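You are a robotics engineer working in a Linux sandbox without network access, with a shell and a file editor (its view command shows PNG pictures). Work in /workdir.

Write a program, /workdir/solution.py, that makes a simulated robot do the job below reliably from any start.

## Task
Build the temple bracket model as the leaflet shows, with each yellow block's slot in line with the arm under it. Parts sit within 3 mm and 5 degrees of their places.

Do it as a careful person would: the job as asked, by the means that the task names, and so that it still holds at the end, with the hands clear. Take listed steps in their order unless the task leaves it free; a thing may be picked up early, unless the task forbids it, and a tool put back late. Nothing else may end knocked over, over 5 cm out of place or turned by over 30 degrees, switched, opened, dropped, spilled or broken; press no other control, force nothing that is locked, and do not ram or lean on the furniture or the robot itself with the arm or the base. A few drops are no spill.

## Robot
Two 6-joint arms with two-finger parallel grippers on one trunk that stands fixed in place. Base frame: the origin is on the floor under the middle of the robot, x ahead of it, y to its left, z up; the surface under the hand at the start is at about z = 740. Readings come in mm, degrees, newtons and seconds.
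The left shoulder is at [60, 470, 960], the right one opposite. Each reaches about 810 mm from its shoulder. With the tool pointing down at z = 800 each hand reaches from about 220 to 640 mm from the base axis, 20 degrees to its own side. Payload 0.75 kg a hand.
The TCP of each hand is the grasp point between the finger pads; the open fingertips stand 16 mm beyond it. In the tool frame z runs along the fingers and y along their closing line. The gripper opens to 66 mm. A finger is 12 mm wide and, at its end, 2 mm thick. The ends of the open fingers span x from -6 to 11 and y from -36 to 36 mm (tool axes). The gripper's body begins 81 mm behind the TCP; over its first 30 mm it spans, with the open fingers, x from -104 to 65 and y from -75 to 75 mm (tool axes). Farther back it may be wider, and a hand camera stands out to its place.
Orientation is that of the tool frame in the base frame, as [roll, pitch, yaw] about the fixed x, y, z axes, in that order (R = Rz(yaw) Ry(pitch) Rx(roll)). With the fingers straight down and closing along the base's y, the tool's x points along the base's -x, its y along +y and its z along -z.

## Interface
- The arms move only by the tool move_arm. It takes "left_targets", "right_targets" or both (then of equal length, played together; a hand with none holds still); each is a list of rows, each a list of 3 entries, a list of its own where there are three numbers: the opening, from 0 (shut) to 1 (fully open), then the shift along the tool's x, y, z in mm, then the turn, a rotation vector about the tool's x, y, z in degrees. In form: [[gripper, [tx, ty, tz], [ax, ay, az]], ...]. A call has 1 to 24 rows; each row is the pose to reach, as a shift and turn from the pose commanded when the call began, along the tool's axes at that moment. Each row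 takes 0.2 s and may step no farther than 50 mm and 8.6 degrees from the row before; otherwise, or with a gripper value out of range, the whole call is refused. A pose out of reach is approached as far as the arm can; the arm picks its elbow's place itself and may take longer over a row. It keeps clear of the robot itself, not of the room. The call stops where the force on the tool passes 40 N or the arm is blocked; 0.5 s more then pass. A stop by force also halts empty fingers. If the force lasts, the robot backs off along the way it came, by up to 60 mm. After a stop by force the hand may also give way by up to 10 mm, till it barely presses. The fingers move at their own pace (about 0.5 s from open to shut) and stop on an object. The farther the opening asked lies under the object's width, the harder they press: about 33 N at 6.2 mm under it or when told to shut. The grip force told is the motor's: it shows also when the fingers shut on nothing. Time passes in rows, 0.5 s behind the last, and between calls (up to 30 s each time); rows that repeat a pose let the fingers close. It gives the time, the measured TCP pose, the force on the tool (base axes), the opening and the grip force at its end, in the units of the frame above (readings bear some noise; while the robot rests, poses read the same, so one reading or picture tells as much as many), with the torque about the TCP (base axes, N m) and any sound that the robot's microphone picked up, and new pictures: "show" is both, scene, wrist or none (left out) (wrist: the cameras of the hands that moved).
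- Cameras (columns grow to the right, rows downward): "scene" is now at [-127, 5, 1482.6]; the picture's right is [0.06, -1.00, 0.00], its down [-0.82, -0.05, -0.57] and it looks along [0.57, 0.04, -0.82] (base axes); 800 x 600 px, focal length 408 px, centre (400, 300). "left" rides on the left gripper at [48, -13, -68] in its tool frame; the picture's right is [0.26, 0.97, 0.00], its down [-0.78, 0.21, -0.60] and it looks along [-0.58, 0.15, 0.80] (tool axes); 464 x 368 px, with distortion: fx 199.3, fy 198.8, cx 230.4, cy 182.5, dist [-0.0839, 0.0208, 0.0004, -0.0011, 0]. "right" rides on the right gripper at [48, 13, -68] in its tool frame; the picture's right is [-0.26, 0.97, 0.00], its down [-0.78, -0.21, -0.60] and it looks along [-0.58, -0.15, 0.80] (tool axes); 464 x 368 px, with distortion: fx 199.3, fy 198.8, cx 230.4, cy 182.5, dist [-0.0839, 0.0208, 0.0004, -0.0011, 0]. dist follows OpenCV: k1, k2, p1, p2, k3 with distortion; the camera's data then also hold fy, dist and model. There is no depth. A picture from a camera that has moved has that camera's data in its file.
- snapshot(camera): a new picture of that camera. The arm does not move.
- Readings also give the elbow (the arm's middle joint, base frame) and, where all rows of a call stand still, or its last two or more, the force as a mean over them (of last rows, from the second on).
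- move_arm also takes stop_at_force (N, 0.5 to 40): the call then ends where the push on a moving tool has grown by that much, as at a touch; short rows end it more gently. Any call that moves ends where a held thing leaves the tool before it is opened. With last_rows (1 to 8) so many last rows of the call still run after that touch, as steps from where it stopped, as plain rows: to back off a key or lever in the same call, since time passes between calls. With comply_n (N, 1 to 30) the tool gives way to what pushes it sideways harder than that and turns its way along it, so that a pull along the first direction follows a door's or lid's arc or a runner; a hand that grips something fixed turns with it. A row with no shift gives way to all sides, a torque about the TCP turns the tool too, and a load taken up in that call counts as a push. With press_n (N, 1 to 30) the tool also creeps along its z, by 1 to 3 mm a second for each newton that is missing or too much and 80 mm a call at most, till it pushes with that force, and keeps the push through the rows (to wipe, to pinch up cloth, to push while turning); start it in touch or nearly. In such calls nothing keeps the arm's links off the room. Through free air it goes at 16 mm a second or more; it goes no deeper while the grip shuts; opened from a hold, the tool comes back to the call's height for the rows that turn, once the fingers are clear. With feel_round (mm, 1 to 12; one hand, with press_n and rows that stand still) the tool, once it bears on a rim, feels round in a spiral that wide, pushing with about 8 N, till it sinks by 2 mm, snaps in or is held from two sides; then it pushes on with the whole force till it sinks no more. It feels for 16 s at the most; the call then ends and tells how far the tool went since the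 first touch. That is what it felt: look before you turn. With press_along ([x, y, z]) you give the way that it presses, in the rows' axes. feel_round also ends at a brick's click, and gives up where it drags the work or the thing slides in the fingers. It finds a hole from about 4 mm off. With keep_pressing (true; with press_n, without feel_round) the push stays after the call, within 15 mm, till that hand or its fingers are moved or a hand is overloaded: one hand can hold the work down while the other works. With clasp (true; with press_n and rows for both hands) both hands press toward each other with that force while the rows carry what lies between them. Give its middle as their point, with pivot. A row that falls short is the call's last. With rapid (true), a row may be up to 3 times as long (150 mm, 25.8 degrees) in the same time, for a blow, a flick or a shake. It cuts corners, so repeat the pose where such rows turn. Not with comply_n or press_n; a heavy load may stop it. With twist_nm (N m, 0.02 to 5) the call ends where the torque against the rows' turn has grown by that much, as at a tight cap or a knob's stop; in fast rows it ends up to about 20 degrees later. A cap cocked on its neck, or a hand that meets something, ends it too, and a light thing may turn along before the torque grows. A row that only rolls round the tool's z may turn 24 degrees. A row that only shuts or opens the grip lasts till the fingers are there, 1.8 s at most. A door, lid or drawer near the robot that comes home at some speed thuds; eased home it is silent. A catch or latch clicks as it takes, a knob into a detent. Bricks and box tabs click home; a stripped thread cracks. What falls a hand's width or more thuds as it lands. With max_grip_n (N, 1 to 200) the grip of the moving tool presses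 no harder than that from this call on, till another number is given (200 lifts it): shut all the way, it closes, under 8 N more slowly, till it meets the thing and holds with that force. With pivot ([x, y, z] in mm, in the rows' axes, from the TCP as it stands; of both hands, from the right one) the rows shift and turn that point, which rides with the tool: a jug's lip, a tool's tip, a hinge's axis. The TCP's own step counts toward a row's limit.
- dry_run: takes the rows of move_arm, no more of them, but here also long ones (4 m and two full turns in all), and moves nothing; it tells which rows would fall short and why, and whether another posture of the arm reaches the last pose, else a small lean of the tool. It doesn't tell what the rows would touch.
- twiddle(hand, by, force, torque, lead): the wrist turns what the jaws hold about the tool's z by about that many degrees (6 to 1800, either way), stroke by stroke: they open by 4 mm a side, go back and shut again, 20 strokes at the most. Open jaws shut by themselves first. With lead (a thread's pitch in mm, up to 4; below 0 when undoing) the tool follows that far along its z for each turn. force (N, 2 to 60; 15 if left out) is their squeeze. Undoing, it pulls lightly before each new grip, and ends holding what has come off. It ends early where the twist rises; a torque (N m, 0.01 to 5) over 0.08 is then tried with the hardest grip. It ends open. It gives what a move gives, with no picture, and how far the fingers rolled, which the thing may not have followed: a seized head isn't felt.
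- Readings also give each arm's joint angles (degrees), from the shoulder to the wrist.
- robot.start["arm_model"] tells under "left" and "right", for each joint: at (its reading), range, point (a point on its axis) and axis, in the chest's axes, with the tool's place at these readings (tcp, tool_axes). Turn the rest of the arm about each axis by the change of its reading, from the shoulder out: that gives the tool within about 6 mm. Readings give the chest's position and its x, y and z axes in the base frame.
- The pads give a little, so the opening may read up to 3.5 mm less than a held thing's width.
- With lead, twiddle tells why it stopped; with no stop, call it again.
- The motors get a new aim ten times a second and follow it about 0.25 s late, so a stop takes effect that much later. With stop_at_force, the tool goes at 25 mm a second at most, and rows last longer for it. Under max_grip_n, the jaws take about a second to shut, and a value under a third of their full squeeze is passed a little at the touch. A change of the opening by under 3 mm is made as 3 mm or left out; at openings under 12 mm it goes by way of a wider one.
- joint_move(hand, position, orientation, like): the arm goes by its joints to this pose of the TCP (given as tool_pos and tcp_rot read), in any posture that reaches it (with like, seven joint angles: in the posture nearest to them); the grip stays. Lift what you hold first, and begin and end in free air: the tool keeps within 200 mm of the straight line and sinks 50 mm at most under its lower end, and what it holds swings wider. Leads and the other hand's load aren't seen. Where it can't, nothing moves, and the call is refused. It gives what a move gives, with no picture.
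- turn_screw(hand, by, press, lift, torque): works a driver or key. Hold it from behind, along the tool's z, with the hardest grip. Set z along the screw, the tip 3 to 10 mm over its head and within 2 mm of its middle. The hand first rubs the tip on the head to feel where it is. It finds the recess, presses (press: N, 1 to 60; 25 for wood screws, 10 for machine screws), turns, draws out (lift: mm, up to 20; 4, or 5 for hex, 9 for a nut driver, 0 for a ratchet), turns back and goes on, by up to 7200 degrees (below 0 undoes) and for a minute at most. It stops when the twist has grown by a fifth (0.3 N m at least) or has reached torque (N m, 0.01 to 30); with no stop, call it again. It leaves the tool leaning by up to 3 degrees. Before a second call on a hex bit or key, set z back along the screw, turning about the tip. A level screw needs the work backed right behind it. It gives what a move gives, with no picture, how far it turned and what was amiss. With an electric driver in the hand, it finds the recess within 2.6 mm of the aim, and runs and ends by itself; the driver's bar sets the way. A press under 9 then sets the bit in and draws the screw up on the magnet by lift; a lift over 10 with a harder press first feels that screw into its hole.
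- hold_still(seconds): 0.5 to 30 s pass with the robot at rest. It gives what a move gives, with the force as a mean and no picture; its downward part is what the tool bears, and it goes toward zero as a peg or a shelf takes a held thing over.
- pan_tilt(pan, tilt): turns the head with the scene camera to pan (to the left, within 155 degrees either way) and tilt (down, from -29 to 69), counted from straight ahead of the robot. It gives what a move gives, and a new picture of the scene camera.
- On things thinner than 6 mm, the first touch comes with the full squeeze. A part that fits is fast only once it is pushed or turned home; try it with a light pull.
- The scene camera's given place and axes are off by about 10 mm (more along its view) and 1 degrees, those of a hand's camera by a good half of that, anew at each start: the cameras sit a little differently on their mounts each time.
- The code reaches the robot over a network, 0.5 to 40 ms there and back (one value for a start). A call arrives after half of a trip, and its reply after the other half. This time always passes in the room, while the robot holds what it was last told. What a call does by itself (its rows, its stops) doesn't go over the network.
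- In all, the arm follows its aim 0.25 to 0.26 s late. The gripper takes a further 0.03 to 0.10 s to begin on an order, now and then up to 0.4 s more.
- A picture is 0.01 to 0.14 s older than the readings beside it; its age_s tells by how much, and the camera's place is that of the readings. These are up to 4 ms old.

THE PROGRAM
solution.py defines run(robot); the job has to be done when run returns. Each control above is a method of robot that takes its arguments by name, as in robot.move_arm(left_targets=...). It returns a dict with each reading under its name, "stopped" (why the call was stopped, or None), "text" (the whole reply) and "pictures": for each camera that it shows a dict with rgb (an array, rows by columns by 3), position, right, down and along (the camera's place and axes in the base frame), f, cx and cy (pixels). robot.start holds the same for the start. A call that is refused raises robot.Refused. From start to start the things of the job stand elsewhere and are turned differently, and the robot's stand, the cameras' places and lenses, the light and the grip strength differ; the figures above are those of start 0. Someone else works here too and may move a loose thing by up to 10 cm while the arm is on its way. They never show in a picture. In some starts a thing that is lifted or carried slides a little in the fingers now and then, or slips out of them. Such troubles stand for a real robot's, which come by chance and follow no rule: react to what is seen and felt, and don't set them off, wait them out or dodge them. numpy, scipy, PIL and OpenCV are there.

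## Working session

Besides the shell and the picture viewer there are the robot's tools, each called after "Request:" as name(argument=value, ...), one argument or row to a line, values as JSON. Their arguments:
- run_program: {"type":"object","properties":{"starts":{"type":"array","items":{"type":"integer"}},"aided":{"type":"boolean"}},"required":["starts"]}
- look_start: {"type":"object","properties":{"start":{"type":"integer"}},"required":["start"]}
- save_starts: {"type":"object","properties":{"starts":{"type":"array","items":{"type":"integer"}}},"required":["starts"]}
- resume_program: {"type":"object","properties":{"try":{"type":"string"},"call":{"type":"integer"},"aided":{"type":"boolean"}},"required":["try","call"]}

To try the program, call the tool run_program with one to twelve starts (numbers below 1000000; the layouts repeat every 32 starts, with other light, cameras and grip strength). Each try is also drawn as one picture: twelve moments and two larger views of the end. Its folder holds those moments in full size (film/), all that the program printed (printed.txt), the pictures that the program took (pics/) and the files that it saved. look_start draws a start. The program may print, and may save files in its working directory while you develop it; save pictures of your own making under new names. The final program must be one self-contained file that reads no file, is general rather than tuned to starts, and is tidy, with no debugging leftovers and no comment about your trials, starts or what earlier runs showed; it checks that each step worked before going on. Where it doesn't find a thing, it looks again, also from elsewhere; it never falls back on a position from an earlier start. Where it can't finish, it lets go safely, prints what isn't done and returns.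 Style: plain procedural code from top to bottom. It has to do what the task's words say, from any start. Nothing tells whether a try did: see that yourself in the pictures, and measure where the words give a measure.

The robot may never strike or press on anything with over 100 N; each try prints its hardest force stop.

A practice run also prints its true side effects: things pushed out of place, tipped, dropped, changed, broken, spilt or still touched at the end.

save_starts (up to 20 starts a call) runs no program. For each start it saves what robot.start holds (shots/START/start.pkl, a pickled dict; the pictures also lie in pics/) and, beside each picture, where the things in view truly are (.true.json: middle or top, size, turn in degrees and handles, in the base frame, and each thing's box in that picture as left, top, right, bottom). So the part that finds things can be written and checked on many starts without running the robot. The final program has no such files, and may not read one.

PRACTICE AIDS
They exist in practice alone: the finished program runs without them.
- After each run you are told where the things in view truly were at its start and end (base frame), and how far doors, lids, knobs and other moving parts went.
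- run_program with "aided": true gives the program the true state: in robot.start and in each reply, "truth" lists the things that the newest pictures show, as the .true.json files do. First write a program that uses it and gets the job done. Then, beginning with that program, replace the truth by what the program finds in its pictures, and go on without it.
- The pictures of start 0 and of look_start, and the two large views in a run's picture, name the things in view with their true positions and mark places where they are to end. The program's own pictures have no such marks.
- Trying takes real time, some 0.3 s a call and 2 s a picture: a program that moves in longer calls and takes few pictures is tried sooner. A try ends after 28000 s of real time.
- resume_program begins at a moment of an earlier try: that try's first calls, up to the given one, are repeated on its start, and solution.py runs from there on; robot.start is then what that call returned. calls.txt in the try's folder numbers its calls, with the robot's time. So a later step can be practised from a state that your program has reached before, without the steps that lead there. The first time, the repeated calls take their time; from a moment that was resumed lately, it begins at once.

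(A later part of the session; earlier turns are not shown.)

```bash
cd /workdir && ls && wc -l src/*.py && cat dev/mk.sh && cat src/p2.py
```

```text
dev
e_tmp.py
pics
runs
shots
solution.py
src
src_c5
src_c6
src_c7
src_c8
src_c9
start0
  355 src/p0.py
  414 src/p1.py
  216 src/p2.py
  276 src/p3.py
  279 src/p4.py
  161 src/p5.py
  232 src/p6.py
 1933 total
#!/bin/bash
cd /workdir; cat src/p*.py > solution.py
[ "$1" != final ] && cat dev/wrap.py >> solution.py
[ -n "$2" ] && echo "$2" >> solution.py
python3 -c "exec(open('solution.py').read())" && wc -l solution.py


# ---------------------------------------------------------------- moving the hands

ARM_PLAY = np.array([2.5, 1.5, 1.5, 2.5, 2.5, 3, 25, 25, 4])
TOOL_PLAY = np.array([1.5, 1.5, 1.5, 0.6, 0.6, 0.6])
JERK = np.array([0.09, 0.17, 0.2, 0.05, 0.05, 0.25])
FULL_OPENING = 66.0


class Setback(Exception):
    """A step didn't go as planned."""


def read_tool(reply, hand):
    return pose(reply[hand + '_tool_pos'],
                Rotation.from_euler('xyz', reply[hand + '_tcp_rot'], degrees=True).as_matrix())


def enter_hand(hand, start):
    WORLD[hand] = dict(shoulder=np.array([60, 470 if hand == 'left' else -470, 960]), on=None,
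                       error=np.zeros(15), offset=np.zeros(15), doubt=np.diag(np.r_[ARM_PLAY, TOOL_PLAY] ** 2),
                       mount=inverse(read_tool(start, hand)) @ given_camera(start['pictures'][hand]),
                       width=start[hand + '_grip_width'], opening=FULL_OPENING, command=None, known=False,
                       lag=np.zeros((2, 6)))
    WORLD[hand]['joints'] = backward(hand, read_tool(start, hand))


def take_readings(reply):
    """The farther an arm has moved, the less is known of its errors."""
    for hand in HANDS:
        state = WORLD[hand]
        joints = backward(hand, read_tool(reply, hand))
        kept = np.exp(-length(joints - state['joints']) / 25)
        fade = np.r_[np.ones(9), np.full(6, kept)]
        state.update(joints=joints, width=reply[hand + '_grip_width'], error=state['error'] * fade,
                     doubt=state['doubt'] * np.outer(fade, fade)
                     + np.diag((1 - kept ** 2) * np.r_[0.1 * ARM_PLAY[:6], 0, 0, 0, TOOL_PLAY] ** 2))


def between(start, end, shift, turn):
    """Poses on the straight way to `end`, at most `shift` and `turn` apart."""
    step = as_vector(inverse(start) @ end)
    count = int(max(length(step[:3]) / shift, length(step[3:]) / turn)) + 1
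    return [start @ as_pose(step * k / count) for k in range(1, count + 1)]


def command_for(hand, joints, way):
    """The command that leaves the joints at these readings, when each turns up (1), down (-1) or not at all (0)."""
    reach = length(forearm_pose(hand, joints)[:2, 3] - WORLD[hand]['shoulder'][:2])
    up, down = WORLD[hand]['lag'] + [(-0.27, reach / 1150, 0.12, -0.1, -0.05, -0.3),
                                     (0.27, reach / 243, 0.95, 0.15, 0.15, 0.25)]
    return forward(hand, joints - (up + down) / 2 - way * (up - down) / 2)


def renew_command(robot, hand):
    """Rows count from the pose commanded last. Where that isn't known, this commands the present one anew."""
    state = WORLD[hand]
    state['command'] = command_for(hand, state['joints'], 0)
    angles = Rotation.from_matrix(state['command'][:3, :3]).as_euler('xyz', degrees=True)
    try:
        take_readings(robot.joint_move(hand=hand, position=state['command'][:3, 3].tolist(), orientation=angles.tolist()))
    except robot.Refused:
        pass


def follow(robot, hand, route, free=True):
    """Runs an arm through a list of joint readings. In free air, what it falls short by tells its lag."""
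    state = WORLD[hand]
    if state['command'] is None:
        renew_command(robot, hand)
    commands, at, way = [state['command']], state['joints'], np.zeros(6)
    for joints in route:
        turns = abs(joints - at) > JERK / 2
        at, way = np.where(turns, joints, at), np.where(turns, np.sign(joints - at), way)
        commands += between(commands[-1], command_for(hand, at, way), 45, 7)
    for k in range(1, len(commands), 16):
        send(robot, hand, commands[k:k + 16])
    if free and abs(state['joints'] - at).max() > 2:
        state['command'] = None
    elif free:
        state['lag'] += 0.3 * np.array([way > 0, way < 0]) * (state['joints'] - at).clip(-0.6, 0.6)
        state['lag'] = state['lag'].clip(-0.8, 0.8)


def send(robot, hand, commands):
    state = WORLD[hand]
    steps = [as_vector(inverse(state['command']) @ command) for command in commands]
    rows = [[state['opening'] / FULL_OPENING, step[:3].tolist(), step[3:].tolist()] for step in steps]
    reply = robot.move_arm(**{hand + '_targets': rows})
    take_readings(reply)
    state['command'] = None if reply['stopped'] else commands[-1]
    for name in held_by(hand):
        if state['width'] < 0.6 * grip_width(WORLD[name]['kind'], inverse(WORLD[name]['home'])):
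            del WORLD[name]
            raise Setback(f'the {name} has slipped out of the fingers')
    if reply['stopped']:
        raise Setback(f'the {hand} arm was stopped ({reply["stopped"]})')


def set_fingers(robot, hand, opening):
    WORLD[hand]['opening'] = min(opening, FULL_OPENING)
    if WORLD[hand]['command'] is None:
        renew_command(robot, hand)
    send(robot, hand, [WORLD[hand]['command']] * 3)


def glide(robot, hand, T):
    follow(robot, hand, [joints_for(hand, step) for step in between(pose_of(hand), T, 10, 4)])


def nudge(robot, name, goal, slack, free=True):
    """Makes a small move of a hand or of the part in it. `slack` is the error that is bearable: sideways, in
    height and in angle. Joints start with a jerk, so only those turn whose help is worth it."""
    hand = lineage(name)[-1]
    T, joints, scale = pose_of(name), WORLD[hand]['joints'], np.repeat(slack, (2, 1, 3))
    carried = inverse(pose_of(hand)) @ T
    effect = np.array([offset_from(T, true_tool(hand, joints + 0.1 * unit) @ carried) / 0.1 / scale
                       for unit in np.eye(6)]).T
    wanted = offset_from(T, goal) / scale
    options = []
    for used in itertools.product((0, 1), repeat=6):
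        turns = np.linalg.solve((effect * used).T @ (effect * used) + 0.05 * np.eye(6), (effect * used).T @ wanted)
        options.append((((effect @ turns - wanted) ** 2).sum() + ((effect * used * JERK) ** 2).sum(), turns))
    follow(robot, hand, [joints + min(options, key=first)[1]], free)


def settle(robot, name, goal, slack, tries=8):
    """Brings a hand, or the part in it, close to the goal by the arm's readings."""
    hand = lineage(name)[-1]
    if not within(pose_of(name), goal, (8, 10, 5)):
        glide(robot, hand, goal @ inverse(pose_of(name)) @ pose_of(hand))
    for _ in range(tries):
        if within(pose_of(name), goal, slack):
            break
        nudge(robot, name, goal, slack)
    if not within(pose_of(name), goal, np.add(slack, (3, 4, 2))):
        raise Setback(f'the {hand} hand does not get to its place')


def pulled_in(hand, T):
    """T, drawn level toward the shoulder as far as the arm's length asks."""
    wrist = apply(T, (0, 0, -WRIST)) - WORLD[hand]['shoulder'] - WORLD[hand]['error'][6:9]
    excess = max(0, length(wrist[:2]) - np.sqrt(max(596 ** 2 - wrist[2] ** 2, 0)))
    return pose(np.r_[-excess * wrist[:2] / length(wrist[:2]), 0]) @ T


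def route_through(hand, stations):
    """Joint readings along the stations, close enough together for the hand to move 25 mm at most."""
    route = [WORLD[hand]['joints']]
    for station in stations:
        start, end = route[-1], joints_for(hand, station)
        count = int(max(length(end - start) / 6, length(station[:3, 3] - true_tool(hand, start)[:3, 3]) / 22)) + 1
        route += [start + (end - start) * k / count for k in range(1, count + 1)]
    return route[1:]


def surroundings(hand):
    return bodies_of(name for name in things() if name not in held_by(hand)) + hand_bodies(other_hand(hand))


def room_at(hand, T, obstacles):
    """How close the hand and its load would come to the obstacles with the tool at T, up to 30 mm."""
    load = [(WORLD[name]['shape'], T @ WORLD[name]['home']) for name in held_by(hand)]
    return gap(hand_bodies(hand, T, max(WORLD[hand]['width'], WORLD[hand]['opening'])) + load, obstacles, 30)


def ways(hand, start, goal):
    """Lists of stations that lead to the goal: directly, then ever higher, then swerving toward the robot."""
    yield [goal]
    exits, entries = ([[T], [T, T @ pose((0, 0, -70))], [T, pose((-90, 0, 0)) @ T]] for T in (start, goal))
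    for swerve, rise, out, back in itertools.product((0, 40, 140), (0, 40, 80, 130, 190, 250), exits, entries):
        level = max(out[-1][2, 3], back[-1][2, 3]) + rise
        top = [pulled_in(hand, raised(T, level - T[2, 3])) for T in (out[-1], back[-1])]
        if swerve:
            turn = true_tool(hand, (joints_for(hand, top[0]) + joints_for(hand, top[1])) / 2)[:3, :3]
            top.insert(1, pose((top[0][:3, 3] + top[1][:3, 3]) / 2 - (swerve, 0, 0), turn))
        yield out[1:] + top + back[::-1]


def travel(robot, hand, goal):
    """Takes the hand and its load to `goal` by the first way that keeps clear of everything, or by the clearest."""
    start, obstacles = pose_of(hand), surroundings(hand)
    outline = np.vstack([HAND_OUTLINE] + [apply(WORLD[name]['home'], WORLD[name]['shape']['skin']) for name in held_by(hand)])
    ends = [(T[:3, 3], room_at(hand, T, obstacles)) for T in (start, goal)]
    least, best = 0.7, None
    for stations in ways(hand, start, goal):
        if least == 0 or any(strain(hand, station) == np.inf for station in stations[:-1]):
            continue
        route, shortfall = route_through(hand, stations), 0
        for joints in route:
            T = true_tool(hand, joints)
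            wanted = min(30, *(room + 0.25 * length(T[:3, 3] - end) - 3 for end, room in ends))
            shortfall = max(shortfall, meets_trunk(hand, joints, outline),
                            (wanted - room_at(hand, T, obstacles)) / (max(wanted, 0) + 3))
            if shortfall >= least:
                break
        else:
            least, best = shortfall, route
    if best is None:
        raise Setback(f'the {hand} hand has no free way')
    follow(robot, hand, best)


def withdraw(robot, hand):
    """Moves a hand up a little, or back along its fingers where that leaves clearly more room."""
    start, obstacles = pose_of(hand), surroundings(hand)
    up, back = pulled_in(hand, raised(start, 38)), start @ pose((0, 0, -38))
    room = [np.mean([room_at(hand, T, obstacles) for T in between(start, end, 8, 5)]) for end in (up, back)]
    glide(robot, hand, back if room[1] > room[0] + 3 and not held_by(hand) else up)


def park(robot, hand):
    goal = pose((230, WORLD[hand]['shoulder'][1], 1010)) @ DOWN
    if length(pose_of(hand)[:3, 3] - goal[:3, 3]) > 40:
        travel(robot, hand, goal)
```

```bash
cd /workdir && cat src/p0.py
```

```text
"""Builds the temple bracket model with two arms.

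The program keeps a map of solids (WORLD): the parts, the base, the leaflet and the two hands. Every picture
of a hand camera is explained by fitting the edges of these solids, which also tells where the hands truly
are. Lengths are in mm, angles in degrees, and a pose is a 4 x 4 matrix.
"""
import itertools

import cv2
import numpy as np
from scipy.linalg import block_diag
from scipy.spatial import ConvexHull
from scipy.spatial.transform import Rotation

TABLE = 740.0
HANDS = ('left', 'right')
WORLD = {}


# ---------------------------------------------------------------- poses

def pose(shift=(0, 0, 0), turn=(0, 0, 0)):
    """A pose from a shift and a rotation vector or matrix."""
    T = np.eye(4)
    T[:3, 3] = shift
    T[:3, :3] = cv2.Rodrigues(np.radians(np.array(turn, float)))[0] if np.ndim(turn) == 1 else turn
    return T


def yawed(angle):
    return pose(turn=(0, 0, angle))


def pitched(angle):
    return pose(turn=(0, angle, 0))


def raised(T, height):
    return pose((0, 0, height)) @ T


def inverse(T):
    return pose(-T[:3, :3].T @ T[:3, 3], T[:3, :3].T)


def apply(T, points):
    return np.asarray(points, float) @ T[:3, :3].T + T[:3, 3]


def as_vector(T):
    return np.r_[T[:3, 3], Rotation.from_matrix(T[:3, :3]).as_rotvec(degrees=True)]


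def as_pose(vector):
    return pose(vector[:3], vector[3:])


def length(vector):
    return np.linalg.norm(vector, axis=-1)


def offset_from(T, goal):
    """The shift and the turn that take T to the goal, in the base's axes."""
    return np.r_[goal[:3, 3] - T[:3, 3], as_vector(goal @ inverse(T))[3:]]


def within(T, goal, slack):
    """Whether T is closer to the goal than `slack`: sideways, in height and in angle."""
    off = offset_from(T, goal)
    return (np.array([length(off[:2]), abs(off[2]), length(off[3:])]) < slack).all()


def first(entry):
    return entry[0]


# ---------------------------------------------------------------- shapes, each a union of convex pieces

def loft(*levels):
    """Corners of rectangles, each given as (z, half width) or as (z, x from, x to, y from, y to)."""
    corners = []
    for z, *sides in levels:
        x0, x1, y0, y1 = sides if len(sides) == 4 else (-sides[0], sides[0]) * 2
        corners += [(x0, y0, z), (x1, y0, z), (x1, y1, z), (x0, y1, z)]
    return np.array(corners, float)


def box(x0, x1, y0, y1, z0, z1):
    return loft((z0, x0, x1, y0, y1), (z1, x0, x1, y0, y1))


def around(piece, count):
    return [apply(yawed(360 / count * k), piece) for k in range(count)]


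def plate(half, radius, height):
    corner = [(half - radius * (1 - np.cos(a)), half - radius * (1 - np.sin(a)), z)
              for a in (0, np.pi / 4, np.pi / 2) for z in (0, height)]
    return np.vstack(around(corner, 4))


def arm_pieces(half, notch_on_top):
    notch = [(9.65, 20), (8.35, 18.7), (8.35, 0)] if notch_on_top else [(8.35, 20), (8.35, 1.3), (9.65, 0)]
    side = [(half - 24.5, 0), (half - 14.7, 1.3), (half - 7.4, 4), (half - 2.5, 7.9), (half, 13.2), (half, 20)] + notch
    wing = np.array([(x, y, z) for y in (-8, 8) for x, z in side])
    peg = loft((20, 3.5), (24.7, 3.5), (26, 2.2)) + (half - 12, 0, 0)
    return around(wing, 2) + around(peg, 2) + [box(-8.35, 8.35, -8, 8, *((0, 10) if notch_on_top else (10, 20)))]


def solid(pieces, colour=None, pitch=1.2):
    """Face planes and sample points along the edges of a shape."""
    planes, points, along, normals = [], [], [], []
    for corners in pieces:
        faces = ConvexHull(corners).equations
        faces = faces[np.unique(faces.round(4) + 0.0, axis=0, return_index=True)[1]]
        planes.append(faces)
        touches = abs(corners @ faces[:, :3].T + faces[:, 3]) < 1e-3
        for i, j in itertools.combinations(range(len(corners)), 2):
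            shared = faces[touches[i] & touches[j], :3]
            if len(shared) >= 2:
                edge = corners[j] - corners[i]
                count = int(np.ceil(length(edge) / pitch))
                points += [corners[i] + edge * (k + 0.5) / count for k in range(count)]
                along += [edge / length(edge)] * count
                normals += [shared[:2]] * count
    corners = np.vstack(pieces)
    low, high = corners.min(0), corners.max(0)
    return dict(pieces=pieces, colour=colour, planes=planes, points=np.array(points), along=np.array(along),
                normals=np.array(normals), rank=np.arange(len(points)) * 0.618 % 1, low=low, high=high,
                skin=np.vstack([corners, points[::4]]), middle=(low + high) / 2, radius=length(high - low) / 2)


BASE_TOP, HOLDER_TOP, COLUMN_FOOT, COLUMN_TOP = 27.3, 21.3, 16.4, 77.0
ARM_HALVES = {'short': 52, 'middle': 84, 'long': 116}
PARTS = {'column': 1, 'capital': 1, 'block': 12,
         **{f'{size} {colour}': 1 for size in ARM_HALVES for colour in ('blue', 'green')}}
FINGERTIP = np.array([(-2.6, 0, 16), (7.3, 0, 16), (-2.6, 1.8, 16), (7.3, 1.8, 16),
                      (-19.2, 4.6, -30), (14.0, 4.6, -30), (-19.2, 22.2, -30), (16.4, 22.2, -30)])
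FINGER_ROOT = loft((-30, -19.2, 17, 4.6, 23), (-40, -23, 19.5, 5.5, 28), (-81, -34, 19.5, 9, 30))
SHAPES = {
    'base': solid([plate(54.8, 5, 7.7), loft((7.7, 32.5), (BASE_TOP, 26.4))], 'grey'),
    'holder': solid([plate(28, 5.5, 3), box(-16.2, 16.2, -16.2, 16.2, 3, HOLDER_TOP)], 'grey'),
    'column': solid([loft((0, 8.9), (1.5, 10.4), (COLUMN_FOOT, 10.4)),
                     np.vstack(around([(18, 0, COLUMN_FOOT), (16.55, 0, 76), (15.8, 0, COLUMN_TOP)], 32)),
                     loft((COLUMN_TOP, 7), (86.5, 7), (88, 5.5))], 'red'),
    'capital': solid([loft((0, 17), (12, 24), (17, 24))] + around(
        loft((17, 8.35, 24, 8.35, 24), (27.5, 8.35, 24, 8.35, 24), (29, 9.85, 24, 9.85, 24)), 4), 'orange'),
    'block': solid([loft((0, 10.5), (6.5, 14), (10, 14))] + around(
        loft((10, -14, 14, 8.35, 14), (16.5, -14, 14, 8.35, 14), (18, -14, 14, 9.85, 14)), 2), 'yellow'),
    **{f'{size} {colour}': solid(arm_pieces(half, colour == 'blue'), colour)
       for size, half in ARM_HALVES.items() for colour in ('blue', 'green')},
    'leaflet': solid([loft((0, -8, 190, -220, 220), (6, -8, 190, -220, 220), (265, 143, 160, -220, 220))], pitch=3),
    'table': solid([box(100, 1100, -800, 800, -30, 0)], pitch=100),
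    'finger +': solid([FINGERTIP, FINGER_ROOT], pitch=0.8),
    'finger -': solid([FINGERTIP * (1, -1, 1), FINGER_ROOT * (1, -1, 1)], pitch=0.8),
    'fingertips': solid([(FINGERTIP + (0, 33, 0)) * (1, side, 1) for side in (1, -1)], 'dark', 0.8),
    'palm': solid([box(-42, 36, -80, 80, -135, -77), box(-113, -42, -28, 28, -155, -77),
                   box(-35, 35, -42, 42, -230, -135)], pitch=2.5),
    'camera': solid([box(-16, 16, -16, 16, -30, 3)], pitch=1.5),
    'forearm': solid([box(-32, 32, -32, 32, -300, 0)], pitch=3),
}
# An edge point's rank tells from how far it is used. From afar, the base's foot merges with its shadow.
SHAPES['base']['rank'][SHAPES['base']['points'][:, 2] == 0] += 0.5
SHAPES['fingertips']['rank'][SHAPES['fingertips']['points'][:, 2] < -24] = np.inf


def symmetries(kind):
    return [yawed(angle) for angle in range(0, 360, 90 if kind in ('column', 'capital') else 180)]


def rests(kind):
    """The ways in which a part can lie on the table, upright first."""
    tilts = {'block': (61.7, 90), 'capital': (59.7, 90), 'column': (91.4,)}.get(kind, (90,))
    turns = {'block': (0, 90), 'column': range(0, 90, 15)}.get(kind, (0,))
    tipped = [pose(turn=(tilt, 0, 0)) @ yawed(turn) for tilt in tilts for turn in turns]
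    return [np.eye(4)] + tipped + [pose(turn=(180, 0, 0))] * (kind != 'column')


def aligned(T, own, axis):
    """T, turned just enough for the nearest of its `own` directions to lie along an axis of its frame."""
    directions = own @ T[:3, :3].T
    cross = np.cross(directions[directions[:, axis].argmax()], np.eye(3)[axis])
    turn = cross * np.degrees(np.arcsin(length(cross))) / max(length(cross), 1e-9)
    return pose(T[:3, 3], pose(turn=turn)[:3, :3] @ T[:3, :3])


def levelled(kind, T):
    """T with the part lying flat on the table."""
    T = aligned(T, np.array([(rest @ turn)[2, :3] for rest in rests(kind) for turn in symmetries(kind)]), 2)
    return raised(T, TABLE - apply(T, SHAPES[kind]['skin'])[:, 2].min())


def is_upright(T):
    return T[2, 2] > 0.9


def grip_width(kind, grasp):
    """How wide a part is between the fingers, with the tool at pose `grasp` on it."""
    widths = {'column': 34, 'capital': 48, 'block': 28 * abs(grasp[:2, 1]).sum()}
    return widths.get(kind, 20 if abs(grasp[2, 1]) > 0.7 else 16)


def gap(movers, obstacles, enough):
    """The least distance between two lists of (shape, pose), or `enough` where it is larger."""
    middles = np.array([apply(T, shape['middle']) for shape, T in obstacles])
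    radii = np.array([shape['radius'] for shape, _ in obstacles])
    least = enough
    for mover, where in movers:
        apart = length(middles - apply(where, mover['middle'])) - radii - mover['radius']
        for obstacle, T in itertools.compress(obstacles, apart < least):
            between = inverse(T) @ where
            for one, other, M in ((mover, obstacle, between), (obstacle, mover, inverse(between))):
                points = apply(M, one['skin'])
                points = points[((points > other['low'] - least) & (points < other['high'] + least)).all(1)]
                if len(points):
                    least = min(least, *((points @ f[:, :3].T + f[:, 3]).max(1).min() for f in other['planes']))
                if least < 0:
                    return least
    return least


# ---------------------------------------------------------------- the arms' geometry

UPPER_ARM, FOREARM, WRIST = 305.9, 300.0, 199.8
JOINT_LOW = np.array([-170, -85, 9, -165, 10, -168])
JOINT_HIGH = np.array([170, 80.3, 155, 165, 121, 168])
DOWN, UPWARD = pitched(180), np.array([0, 0, 1])
HAND_OUTLINE = np.vstack([loft((16, -6, 11, -36, 36), (-30, -20, 17, -55, 55), (-81, -42, 36, -75, 75)),
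                          box(-104, 65, -25, 25, -125, -81), box(30, 65, -25, 25, -81, -55),
                          box(-36, 36, -40, 40, -165, -140)])


def forearm_pose(hand, joints):
    return (pose(WORLD[hand]['shoulder'], (0, 0, joints[0])) @ pitched(joints[1])
            @ pose((0, 0, UPPER_ARM), (0, joints[2], 0)) @ pose((0, 0, FOREARM), (0, 0, joints[3])))


def forward(hand, joints):
    """The tool's pose at these joint angles, as the robot reads it."""
    return forearm_pose(hand, joints) @ pitched(joints[4]) @ pose((0, 0, WRIST), (0, 0, joints[5]))


def backward(hand, T):
    """The joint angles for a read pose; out of reach, the elbow comes out straight."""
    wrist = apply(T, (0, 0, -WRIST)) - WORLD[hand]['shoulder']
    bend = np.arccos(np.clip((wrist @ wrist - UPPER_ARM ** 2 - FOREARM ** 2) / (2 * UPPER_ARM * FOREARM), -1, 1))
    lean = (np.arctan2(length(wrist[:2]), wrist[2])
            - np.arctan2(FOREARM * np.sin(bend), UPPER_ARM + FOREARM * np.cos(bend)))
    waist, lean, bend = np.degrees([np.arctan2(wrist[1], wrist[0]), lean, bend])
    M = (yawed(waist) @ pitched(lean + bend))[:3, :3].T @ T[:3, :3]
    last = np.arctan2(M[1, 2], M[0, 2]), np.arccos(np.clip(M[2, 2], -1, 1)), np.arctan2(M[2, 1], -M[2, 0])
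    return np.r_[waist, lean, bend, np.degrees(last)]


def true_tool(hand, joints, offset=0):
    """Where the tool truly is. An arm's 15 errors: six at its joints, three at its shoulder, six at its tool."""
    error = WORLD[hand]['error'] + offset
    return pose(error[6:9]) @ forward(hand, joints + error[:6]) @ as_pose(error[9:])


def joints_for(hand, T):
    """The joint readings at which the tool is truly at T."""
    error = WORLD[hand]['error']
    return backward(hand, pose(-error[6:9]) @ T @ inverse(as_pose(error[9:]))) - error[:6]


def meets_trunk(hand, joints, points=HAND_OUTLINE):
    """Whether points that ride on the tool come too close to the robot's own body."""
    x, _, z = apply(forward(hand, joints), points).T
    return ((x < 184) & (z < 853)).any()


def strain(hand, T):
    """How awkward a tool pose is for an arm; infinite where it can't be reached."""
    joints = joints_for(hand, T)
    room = np.minimum(joints - JOINT_LOW, JOINT_HIGH - joints)
    if room.min() < 0 or meets_trunk(hand, joints):
        return np.inf
    return (np.maximum(0, 1 - room / (20, 8, 31, 120, 25, 40)) ** 2).sum()


# ---------------------------------------------------------------- the map

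def add_thing(kind, on, home, play, name=None):
    """Enters a thing that rests at pose `home` on another one (None: the table), give or take `play`.

    On the table and in a hand the play counts along their axes, elsewhere along the thing's own.
    """
    name = name or next(n for n in (f'{kind} {k}' for k in itertools.count(1)) if n not in WORLD)
    axes = np.kron(np.eye(2), home[:3, :3] if on is None or on in HANDS else np.eye(3))
    WORLD[name] = dict(kind=kind, shape=SHAPES[kind], on=on, home=home, offset=np.zeros(6),
                       doubt=axes.T @ np.diag(np.square(play) + 1e-6) @ axes)
    return name


LEANING_PLAY = np.array([7, 7, 7, 10, 10, 10.0])


def table_play(shift, turn):
    return shift, shift, 0.15, 0.15, 0.15, turn


def pose_of(name, extra=0):
    if name is None:
        return np.eye(4)
    thing = WORLD[name]
    if name in HANDS:
        return true_tool(name, thing['joints'], thing['offset'] + extra)
    return pose_of(thing['on']) @ thing['home'] @ as_pose(thing['offset'] + extra)


def lineage(name):
    """A thing and all that carries it."""
    return [] if name is None else [name] + lineage(WORLD[name]['on'])


def things():
    return [name for name in WORLD if name not in HANDS]


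def held_by(hand):
    return [name for name in things() if WORLD[name]['on'] == hand]


def loose_parts():
    return [name for name in things() if WORLD[name]['on'] is None and WORLD[name]['kind'] in PARTS]


def forget(part):
    """Takes a part out of the map, with all that it carries, unless a hand holds it."""
    if WORLD[part]['on'] not in HANDS:
        for name in [name for name in things() if part in lineage(name)]:
            del WORLD[name]


def bodies_of(names):
    return [(WORLD[name]['shape'], pose_of(name)) for name in names]


def gripper_bodies(hand, T, width):
    """Fingers, palm and camera with the tool at T."""
    return [(SHAPES['finger +'], T @ pose((0, width / 2, 0))), (SHAPES['finger -'], T @ pose((0, -width / 2, 0))),
            (SHAPES['palm'], T), (SHAPES['camera'], T @ WORLD[hand]['mount'])]


def hand_bodies(hand, T=None, width=None):
    """Gripper and forearm with the tool at T (left out: as they are now)."""
    T = pose_of(hand) if T is None else T
    joints = joints_for(hand, T)
    forearm = T @ inverse(forward(hand, joints)) @ forearm_pose(hand, joints)
    return gripper_bodies(hand, T, width or WORLD[hand]['width']) + [(SHAPES['forearm'], forearm)]


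def other_hand(hand):
    return HANDS[1 - HANDS.index(hand)]
```

```bash
cd /workdir && cat src/p4.py src/p5.py
```

```text
# ---------------------------------------------------------------- choosing grasps

FINGER_ROOM = 6.0
TRIED, SHUNNED = [], []  # holds and spots on the table that have let the robot down


def reaching(along, tips, tilt):
    """The tool's pose with its pads at x = `along`, closing along y, and the fingertips at height `tips`."""
    T = pitched(-tilt) @ DOWN
    return pose((along - apply(T, (2.3, 0, 9))[0], 0, tips - apply(T, FINGERTIP)[:, 2].min())) @ T


def upright_styles(kind):
    """Poses of the tool on a part, each with a cost. The fingers close on two of its upright sides."""
    tilts = (-45, -30, -15, 0, 10, 20, 30, 38, 45, 52)
    if kind == 'block':
        sites, tilts = [(0, 0, 0, 4.5), (0.8, 90, 0, 3.5), (0.4, 0, -3, 8)], tilts + (48, 56)
    elif kind in ('column', 'capital'):
        sites, tilts = [(0, 0, 0, 55 if kind == 'column' else 8)], tilts + (-60, 60, 70)
    else:
        sites = [(along / 100 + (along / 60) ** 4 + tips / 20, 0, side * along, tips)
                 for along in (17, 26, 36, 44, 60, 76, 92) if along < SHAPES[kind]['high'][0]
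                 for side in (1, -1) for tips in (5, 10.5)]
    return [(cost + ((tilt - 10) / 50) ** 2, yawed(heading) @ reaching(along, tips, tilt))
            for (cost, heading, along, tips), tilt in itertools.product(sites, tilts)]


def lying_styles(kind, up):
    """The same for a part that has tipped over; `up` is the vertical in its frame."""
    centre, closings, sites = (0, 0, 50 if kind == 'column' else 14 if kind == 'capital' else 10), np.eye(3)[:2], [0]
    if kind == 'column':
        closings, sites = np.cross([up], (0, 0, 1)), [0, -20, 18]
    elif kind not in ('block', 'capital'):
        closings = np.eye(3)[1:]
        sites = [along for along in (-58, -40, -26, -17, 17, 26, 40, 58) if abs(along) < SHAPES[kind]['high'][0] - 25]
    styles = []
    for closing, along, tilt in itertools.product(np.r_[closings, -closings], sites, (-30, -15, 0, 15, 30, 45)):
        if abs(closing @ up) < 0.4:
            closing, ahead = (axis / length(axis) for axis in (closing, np.cross(closing, up)))
            frame = pose(centre, np.c_[ahead, closing, np.cross(ahead, closing)])
            styles.append(((along / 60) ** 2 + ((tilt - 10) / 50) ** 2, frame @ reaching(along, -4, tilt)))
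    return styles


def crowding(hand, T, width, obstacles):
    """How close the opened hand comes to other things on its way down to T; infinite where it is too close."""
    fingers, rest = 8, 25
    for height in (0, 18, 40):
        bodies = hand_bodies(hand, raised(T, height), width + 2 * FINGER_ROOM)
        fingers = gap(bodies[:2], obstacles, fingers)
        rest = gap(bodies[2:], obstacles + bodies_of(['table']), rest)
        if fingers < 1 or rest < 6 or min(apply(U, shape['pieces'][0])[:, 2].min() for shape, U in bodies[:2]) < TABLE + 2.5:
            return np.inf
    return 3 * (1 - fingers / 8) ** 2 + 2 * (1 - rest / 25) ** 2


def reach_cost(hand, T):
    return max(strain(hand, raised(T, 12)), strain(hand, T), strain(hand, pulled_in(hand, raised(T, 40))))


def bodies_besides(part):
    return bodies_of(name for name in things() if name not in (part, 'table'))


def manner(hand, grasp):
    """What tells one way of holding a part from another: the hand, its tilt and how deep it reaches."""
    return hand, *grasp[2].round(1)


def holds(kind, T, obstacles):
    """For each hand and style: the cost of holding a part at pose T so, the hand, and the better way round.

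    What has been tried in vain costs more.
    """
    styles, turns = (upright_styles(kind), symmetries(kind)) if is_upright(T) else (lying_styles(kind, T[2, :3]), [np.eye(4)])
    for hand, (cost, style) in itertools.product(HANDS, styles):
        best = (np.inf, hand, style)
        for grasp in sorted((turn @ style for turn in turns), key=lambda G: reach_cost(hand, T @ G)):
            total = cost / 2 + TRIED.count(manner(hand, style)) / 2 + reach_cost(hand, T @ grasp)
            if total < best[0]:
                best = min(best, (total + crowding(hand, T @ grasp, grip_width(kind, grasp), obstacles), hand, grasp), key=first)
        yield best


def cheapest(options, count):
    return sorted((option for option in options if option[0] < np.inf), key=first)[:count]


def leaning(roll):
    return pose((0, 0, 13), (roll, 0, 0)) @ pose((0, 0, -13))


def slanting_holds(part):
    """Holds for a part that can't be met squarely: a far block on its near end or across its corners, and an arm
    with the hand leaning away from what stands beside it."""
    kind, T, obstacles, styles, found = WORLD[part]['kind'], pose_of(part), bodies_besides(part), [], []
    if kind == 'block' and is_upright(T):
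        sites = list(itertools.product((0, 10, 20), (0, -5, -10))) + [(32, 0), (40, -3), (45, -5)]
        styles = [((slant / 35) ** 2 - along / 20, yawed(heading + side * slant) @ reaching(along, 4.5, tilt))
                  for heading, side, (slant, along), tilt in itertools.product((0, 90), (1, -1), sites, (30, 38, 45, 49, 52))]
    elif kind not in ('column', 'capital') and is_upright(T):
        styles = [(cost / 2 + abs(roll) / 100, leaning(roll) @ style)
                  for cost, style in upright_styles(kind) for roll in (-18, -10, 10, 18)]
    options = [(cost + TRIED.count(manner(hand, style)) / 2 + reach_cost(hand, T @ turn @ style), hand, turn @ style)
               for hand, (cost, style), turn in itertools.product(HANDS, styles, symmetries(kind))]
    for cost, hand, grasp in cheapest(options, 600):
        if len(found) < 40:
            found += cheapest([(cost + crowding(hand, T @ grasp, grip_width(kind, grasp), obstacles), hand, grasp)], 1)
    return cheapest(found, 3)


def squeezed(kind, grasp):
    """A grasp once the fingers have closed: a part that they meet at a small slant turns square, and a block
    slips ahead."""
    slant = (np.degrees(np.arctan2(grasp[1, 1], grasp[0, 1])) + 45) % 90 - 45
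    if kind == 'block' and abs(slant) < 25:
        return yawed(-slant) @ pose(-abs(slant) / 4 * grasp[:3, 2] * (1, 1, 0)) @ grasp
    roll = np.degrees(np.arctan2(grasp[2, 1], abs(grasp[1, 1]))) * np.sign(grasp[1, 1])
    return leaning(-roll) @ grasp if 0.1 < abs(grasp[2, 1]) < 0.5 else grasp


def on_table(shape, T):
    """Whether a shape lies among the places where things stood at first, and so clear of the table's edges."""
    sides = WORLD['table']['sides']
    return (apply(T, shape['skin'])[:, :2] @ sides[:, :2].T + sides[:, 2]).max() < 3


def free_places(part, rest, room):
    """Poses on the table at which a part that lies as in `rest` has so much room all round."""
    kind, shape, obstacles = WORLD[part]['kind'], WORLD[part]['shape'], bodies_besides(part)
    x, y = pose_of('base')[:2, 3]
    for spot in itertools.product(x + np.arange(-200, 100, room + 4), y + np.arange(-390, 391, room + 6)):
        if (gap([(SHAPES['block'], pose((*spot, TABLE)))], obstacles, room) >= room
                and all(length(spot - other) > 60 for other in SHUNNED)):
            for heading in range(0, 360 // len(symmetries(kind)) if is_upright(rest) else 360, 30):
                T = levelled(kind, pose((*spot, 0), (0, 0, heading)) @ rest)
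                if on_table(shape, T) and gap([(shape, T)], obstacles, room) >= room:
                    yield T


def plan_relay(part, picks, places, room, later=()):
    """A carry to a free spot where one of the `places` holds can take the part up again, also when the `later`
    bodies have been added."""
    kind, obstacles = WORLD[part]['kind'], bodies_besides(part)
    picks, places = ([(cost, hand, grasp, turn @ squeezed(kind, grasp)) for cost, hand, grasp in choices
                      for turn in symmetries(kind)] for choices in (picks, places))
    options, plans = [], []
    for T in free_places(part, np.eye(4), room):
        down, up = (cheapest([(cost + reach_cost(hand, T @ held), hand, grasp, held) for cost, hand, grasp, held in choices], 1)
                    for choices in (picks, places))
        if down and up:
            options.append((down[0][0] + up[0][0], T, down[0], up[0]))
    for cost, T, (_, hand, grasp, relabelled), (_, taker, _, taken) in cheapest(options, 400):
        if plans and cost > min(plans, key=first)[0]:
            break
        width = grip_width(kind, grasp)
        cost += crowding(hand, T @ relabelled, width, obstacles) + crowding(taker, T @ taken, width, obstacles + list(later))
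        plans.append((cost, [(pick, hand, grasp, relabelled), (set_down, T)]))
    return cheapest(plans, 1)


def leave_room(kind, giver, given, taken):
    """Whether two hands can hold a part at once with these grasps, and each can back off along its fingers."""
    for backs in ((0, 0), (20, 0), (0, 20), (45, 0), (0, 45)):
        one, other = (gripper_bodies(hand, grasp @ pose((0, 0, -back)), grip_width(kind, grasp) + 2 * FINGER_ROOM)
                      for hand, grasp, back in zip((giver, other_hand(giver)), (given, taken), backs))
        if gap(one[2:], other, 18) < 18 or gap(one[:2], other[2:], 18) < 18 or gap(one[:2], other[:2], 4) < 4:
            return False
    return True


def meeting_pose(part, giver, given, taken):
    """A pose of the part in free air at which both hands reach their grasps, with its cost."""
    taker, obstacles, options = other_hand(giver), bodies_besides(part) + bodies_of(['table']), []
    for spot, heading, tilt, roll in itertools.product(((310, 0, 960), (330, 0, 1080)), range(-120, 121, 30),
                                                       range(0, 101, 25), range(0, 360, 30)):
        T = pose(spot, (0, 0, heading)) @ pitched(-tilt) @ DOWN @ yawed(roll) @ pose(turn=given[:3, :3].T)
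        cost = strain(giver, T @ given) + (spot[2] - 960) / 200
        if cost < 3:
            options.append((cost + max(strain(taker, T @ taken @ pose((0, 0, -back))) for back in (0, 65)), T))
    for cost, T in cheapest(options, 20):
        giving = hand_bodies(giver, T @ given)
        taking = [body for back in (0, 65) for body in hand_bodies(taker, T @ taken @ pose((0, 0, -back)), FULL_OPENING)]
        if gap(giving + taking + [(WORLD[part]['shape'], T)], obstacles, 40) >= 40 and gap(giving[4:], taking, 40) >= 40:
            return cost, T
    return np.inf, None


def can_set_down(grasp):
    """Whether a part that is held so can be set upright on the table."""
    return abs(grasp[2, 1]) < 0.2 and grasp[2, 2] < 0 and -0.72 < grasp[2, 0] < 0.52


def plan_handover(part, picks, places):
    """A carry in which one hand passes the part to the other, to go on to its seat or to be set down upright."""
    kind = WORLD[part]['kind']
    takes = [(cost, hand, grasp, []) for cost, hand, grasp in places]
    if not is_upright(pose_of(part)):
        takes += [(cost + 2, hand, grasp, [(put_away,)])
                  for hand in HANDS for cost, grasp in upright_styles(kind) if can_set_down(grasp)]
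    pairs = [(taking + giving, giver, given, turn @ grasp, grasp, then)
             for (giving, giver, given), (taking, taker, grasp, then) in itertools.product(picks, takes) if giver != taker
             for turn in symmetries(kind) if given[:3, 2] @ (turn @ grasp)[:3, 2] < 0.3]
    plans = []
    for cost, giver, given, taken, relabelled, then in cheapest(pairs, 3000):
        if len(plans) < 8 and leave_room(kind, giver, given, taken):
            strained, T = meeting_pose(part, giver, given, taken)
            plans += cheapest([(cost + strained, [(pick, giver, given, given), (hand_over, T, taken, relabelled)] + then)], 1)
    return cheapest(plans, 1)


def plan_drag(part):
    """A carry for a part that offers no hold: it is drawn to where it has more room and is easier to reach."""
    shape, T, obstacles = WORLD[part]['shape'], pose_of(part), bodies_besides(part)
    pieces = [apply(T, piece) for piece in shape['pieces'] if np.ptp(piece, axis=0).max() > 12]
    tops = np.array([np.r_[piece[:, :2].mean(0), piece[:, 2].max()] for piece in pieces])
    shifts = [pose(apply(yawed(heading), (30, 0, 0))) for heading in range(0, 360, 30)]
    rooms = [sum(gap([(shape, step @ T)], obstacles, 25) for step in between(np.eye(4), shift, 11, 1))
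             + 20 * on_table(shape, shift @ T) for shift in shifts]
    options = []
    for hand, top, heading, tilt in itertools.product(HANDS, tops[tops[:, 2] > tops[:, 2].max() - 1.5],
                                                      range(-90, 91, 15), (0, 20, 35, 45, 52, 56)):
        tool = pose(top, (0, 0, heading)) @ reaching(-tilt / 15, 0, tilt)
        cost = reach_cost(hand, tool) + tilt / 100 + TRIED.count(manner(hand, inverse(T) @ tool)) / 2
        for room, shift in zip(rooms, shifts) if cost < np.inf else ():
            options.append((cost + reach_cost(hand, shift @ tool) - room / 20, hand, tool, shift))
    return cheapest([(cost + crowding(hand, tool, 0, obstacles) + crowding(hand, shift @ tool, 0, obstacles),
                      [(drag, hand, inverse(T) @ tool, shift)]) for cost, hand, tool, shift in cheapest(options, 150)], 1)


def plan(candidates, seat):
    """The next carry toward a seat: the part, and its moves, each a function with its further arguments.

    The part goes there directly, by way of a spot on the table, or from hand to hand. Failing all that, it is
    put or drawn somewhere else.
    """
    kind, last_resort = WORLD[candidates[0]]['kind'], []
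    at_seat = list(holds(kind, seat, bodies_besides(candidates[0])))
    places = cheapest(at_seat, 60)
    for part in candidates if places else ():
        at_part = list(holds(kind, pose_of(part), bodies_besides(part)))
        picks = cheapest(at_part, 40) or slanting_holds(part)
        if not picks:
            continue
        if is_upright(pose_of(part)):
            plans = cheapest([(taken[0] + left[0], [(pick, *taken[1:], left[2])]) for taken, left in zip(at_part, at_seat)], 1)
            detour = 6.5 if kind == 'column' else 1.5
            if not plans or plans[0][0] > picks[0][0] + places[0][0] + detour:
                plans += [(cost + detour, moves) for cost, moves in plan_relay(part, picks[:3], places[:4], 22)]
            plans = plans or plan_relay(part, picks[:3], places[:4], 9)
        else:
            plans = [(cost, [(pick, hand, grasp, grasp), (put_away,)]) for cost, hand, grasp in picks if can_set_down(grasp)]
        plans = plans or plan_handover(part, picks, places)
        if plans:
            return part, cheapest(plans, 1)[0][1]
        _, hand, grasp = picks[0]
        last_resort.append((part, [(pick, hand, grasp, grasp), (put_away,)]))
    if places and not last_resort:
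        last_resort = [(part, moves) for part in candidates for _, moves in plan_drag(part)]
    if not last_resort:
        raise Setback(f'no grasp on the {kind} is free')
    return last_resort[0]


def model_before(step):
    """The model's bodies as they will stand when a step is due."""
    poses, bodies = {'base': pose_of('base')}, []
    for name, kind, carrier, home, _ in itertools.takewhile(lambda other: other[0] != step[0], leaflet_steps()):
        poses[name] = poses[carrier] @ home
        bodies.append((SHAPES[kind], poses[name]))
    return bodies


def hemmed_in(part, step):
    """Whether the model will have left no easy grasp on a loose part when a step is due."""
    obstacles = model_before(step) + bodies_of(['leaflet', 'base'])
    return not any(cost < 2.5 for cost, *_ in holds(WORLD[part]['kind'], pose_of(part), obstacles))


# ---------------------------------------------------------------- carrying parts

HAND_PLAY = (1.5, 0.4, 1.5, 1, 3, 1)


def move_in_map(part, on, T, play, name=None):
    """Enters a part anew: at pose T, carried by `on`."""
    kind = WORLD.pop(part)['kind']
    return add_thing(kind, on, inverse(pose_of(on)) @ T, play, name)


def tool_for(part, T):
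    """The tool's pose that brings a held part to T."""
    return T @ inverse(WORLD[part]['home'])


def see_held(robot, hands, part):
    if not agrees(look(robot, hands), part, 0.45):
        raise Setback(f'the {part} is not seen in the fingers')


def approach(robot, part, hand, grasp, opening, away=UPWARD):
    """Brings the tool to its pose `grasp` on a part, coming from the direction `away` and looking as it goes."""
    def backed(distance):
        return pose(distance * away) @ pose_of(part) @ grasp

    planned = pose_of(part)
    sunk = (apply(planned, WORLD[part]['shape']['skin']) @ away).max() - (apply(backed(0), FINGERTIP) @ away).min()
    clear = min(sunk, 36) + 6
    WORLD[hand]['opening'] = min(opening, FULL_OPENING)
    travel(robot, hand, pulled_in(hand, backed(clear + 25)))
    for distance, slack in ((clear, (1.5, 4, 2)), (1.5, (1.5, 3, 2))):
        if not agrees(look(robot, [hand], part), part, 0.55):
            forget(part)
            raise Setback(f'the {part} is not where it was')
        if not within(pose_of(part), planned, (25, 25, 25)):
            raise Setback(f'the {part} lies otherwise than it seemed')
        settle(robot, hand, backed(distance), slack)
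    look(robot, [hand])
    settle(robot, hand, backed(0.5), (1.3, 1.7, 1.5))


def grip(robot, part, hand, grasp, relabelled, away=UPWARD):
    """Closes a hand on a part. From then on its grasp counts as `relabelled`, which is the same grasp on the part
    turned into itself."""
    kind = WORLD[part]['kind']
    relabelled = squeezed(kind, relabelled)
    approach(robot, part, hand, grasp, grip_width(kind, grasp) + 2 * FINGER_ROOM, away)
    set_fingers(robot, hand, 0)
    if not -4.5 < WORLD[hand]['width'] - grip_width(kind, relabelled) < 2:
        forget(part)
        raise Setback(f'the fingers did not close on the {part}')
    in_hand = aligned(inverse(pose_of(hand)) @ pose_of(part) @ grasp @ inverse(relabelled), relabelled[None, :3, 1], 1)
    in_hand[1, 3] -= apply(in_hand, relabelled[:3, 3])[1]
    return move_in_map(part, hand, pose_of(hand) @ in_hand, HAND_PLAY)


def open_fingers(robot, hand, width):
    for room in (2, FINGER_ROOM):
        set_fingers(robot, hand, width + 2 * room)


def pick(robot, part, hand, grasp, relabelled):
    park(robot, other_hand(hand))
    part = grip(robot, part, hand, grasp, relabelled)
    glide(robot, hand, pulled_in(hand, raised(pose_of(hand), 35)))
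    see_held(robot, [hand], part)
    return part


def drag(robot, part, hand, touch, shift):
    """Draws a part over the table, with the shut fingertips on its top."""
    park(robot, other_hand(hand))
    approach(robot, part, hand, touch, 0)
    T = raised(pose_of(part) @ touch, -3)
    for goal in (T, shift @ T, pulled_in(hand, raised(shift @ T, 40))):
        follow(robot, hand, [joints_for(hand, step) for step in between(T, goal, 4, 4)], free=False)
        T = goal
    part = move_in_map(part, None, shift @ pose_of(part), table_play(8, 15))
    look(robot, [hand], part)
    return part


def hand_over(robot, part, T, grasp, relabelled):
    """Passes a held part to the other hand, with the part at pose T."""
    giver = WORLD[part]['on']
    width = grip_width(WORLD[part]['kind'], inverse(WORLD[part]['home']))
    travel(robot, giver, tool_for(part, T))
    see_held(robot, [giver], part)
    part = grip(robot, part, other_hand(giver), grasp, relabelled, -(pose_of(part) @ grasp)[:3, 2])
    open_fingers(robot, giver, width)
    glide(robot, giver, pose_of(giver) @ pose((0, 0, -45)))
    park(robot, giver)
    see_held(robot, [other_hand(giver)], part)
    return part


def release(robot, part, on, T, play, name=None):
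    """Lets a held part go, which is then at pose T and carried by `on`."""
    hand, width = WORLD[part]['on'], grip_width(WORLD[part]['kind'], inverse(WORLD[part]['home']))
    part = move_in_map(part, on, T, play, name)
    open_fingers(robot, hand, width)
    glide(robot, hand, pulled_in(hand, raised(pose_of(hand), 38)))
    return part


def set_down(robot, part, T):
    """Leaves a held part on the table at pose T."""
    hand = WORLD[part]['on']
    SHUNNED.append(T[:2, 3])
    travel(robot, hand, raised(tool_for(part, T), 30))
    look(robot, [hand])
    settle(robot, part, raised(T, 6), (3, 3, 2))
    SHUNNED.pop()
    for push in range(5):
        if pose_of(part)[2, 3] < T[2, 3] + 1.5:
            break
        nudge(robot, part, raised(T, -push), (3, 1, 2), free=False)
    part = release(robot, part, None, levelled(WORLD[part]['kind'], pose_of(part)), table_play(3, 5))
    look(robot, [hand], part)
    return part


def put_away(robot, part):
    """Leaves a held part on a free spot of the table, upright if the grasp allows that."""
    hand, kind, grasp = WORLD[part]['on'], WORLD[part]['kind'], inverse(WORLD[part]['home'])
    obstacles = bodies_besides(part)
    for rest, room, turn in itertools.product(rests(kind), (22, 9), symmetries(kind)):
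        tool = levelled(kind, rest @ turn) @ grasp
        if abs(tool[2, 1]) < 0.2 and tool[2, 2] < -0.55:
            lift = max(0, TABLE + 4 - apply(tool, FINGERTIP)[:, 2].min())
            places = [raised(T, lift) for T in free_places(part, rest @ turn, room)]
            places = cheapest([(reach_cost(hand, T @ grasp), T) for T in places], 60)
            places = cheapest([(cost + crowding(hand, T @ grasp, grip_width(kind, grasp), obstacles), T) for cost, T in places], 1)
            if places:
                return set_down(robot, part, places[0][1])
    raise Setback(f'there is no room to put the {part} down')


def carry(robot, part, moves):
    """Makes the moves. Their hold counts as tried in vain till the part has safely arrived."""
    TRIED.append(manner(*moves[0][1:3]))
    for move, *arguments in moves:
        part = move(robot, part, *arguments)
    if WORLD[part]['on'] is None:
        TRIED.pop()
    return part


def free_hands(robot):
    """Takes both hands clear. What they hold is left on the table."""
    for hand in sorted(HANDS, key=held_by):
        if not held_by(hand) and WORLD[hand]['opening'] == 0:
            set_fingers(robot, hand, WORLD[hand]['width'] + 2 * FINGER_ROOM)
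        if room_at(hand, pose_of(hand), surroundings(hand)) < 20:
            withdraw(robot, hand)
        for part in held_by(hand):
            put_away(robot, part)
        park(robot, hand)
```

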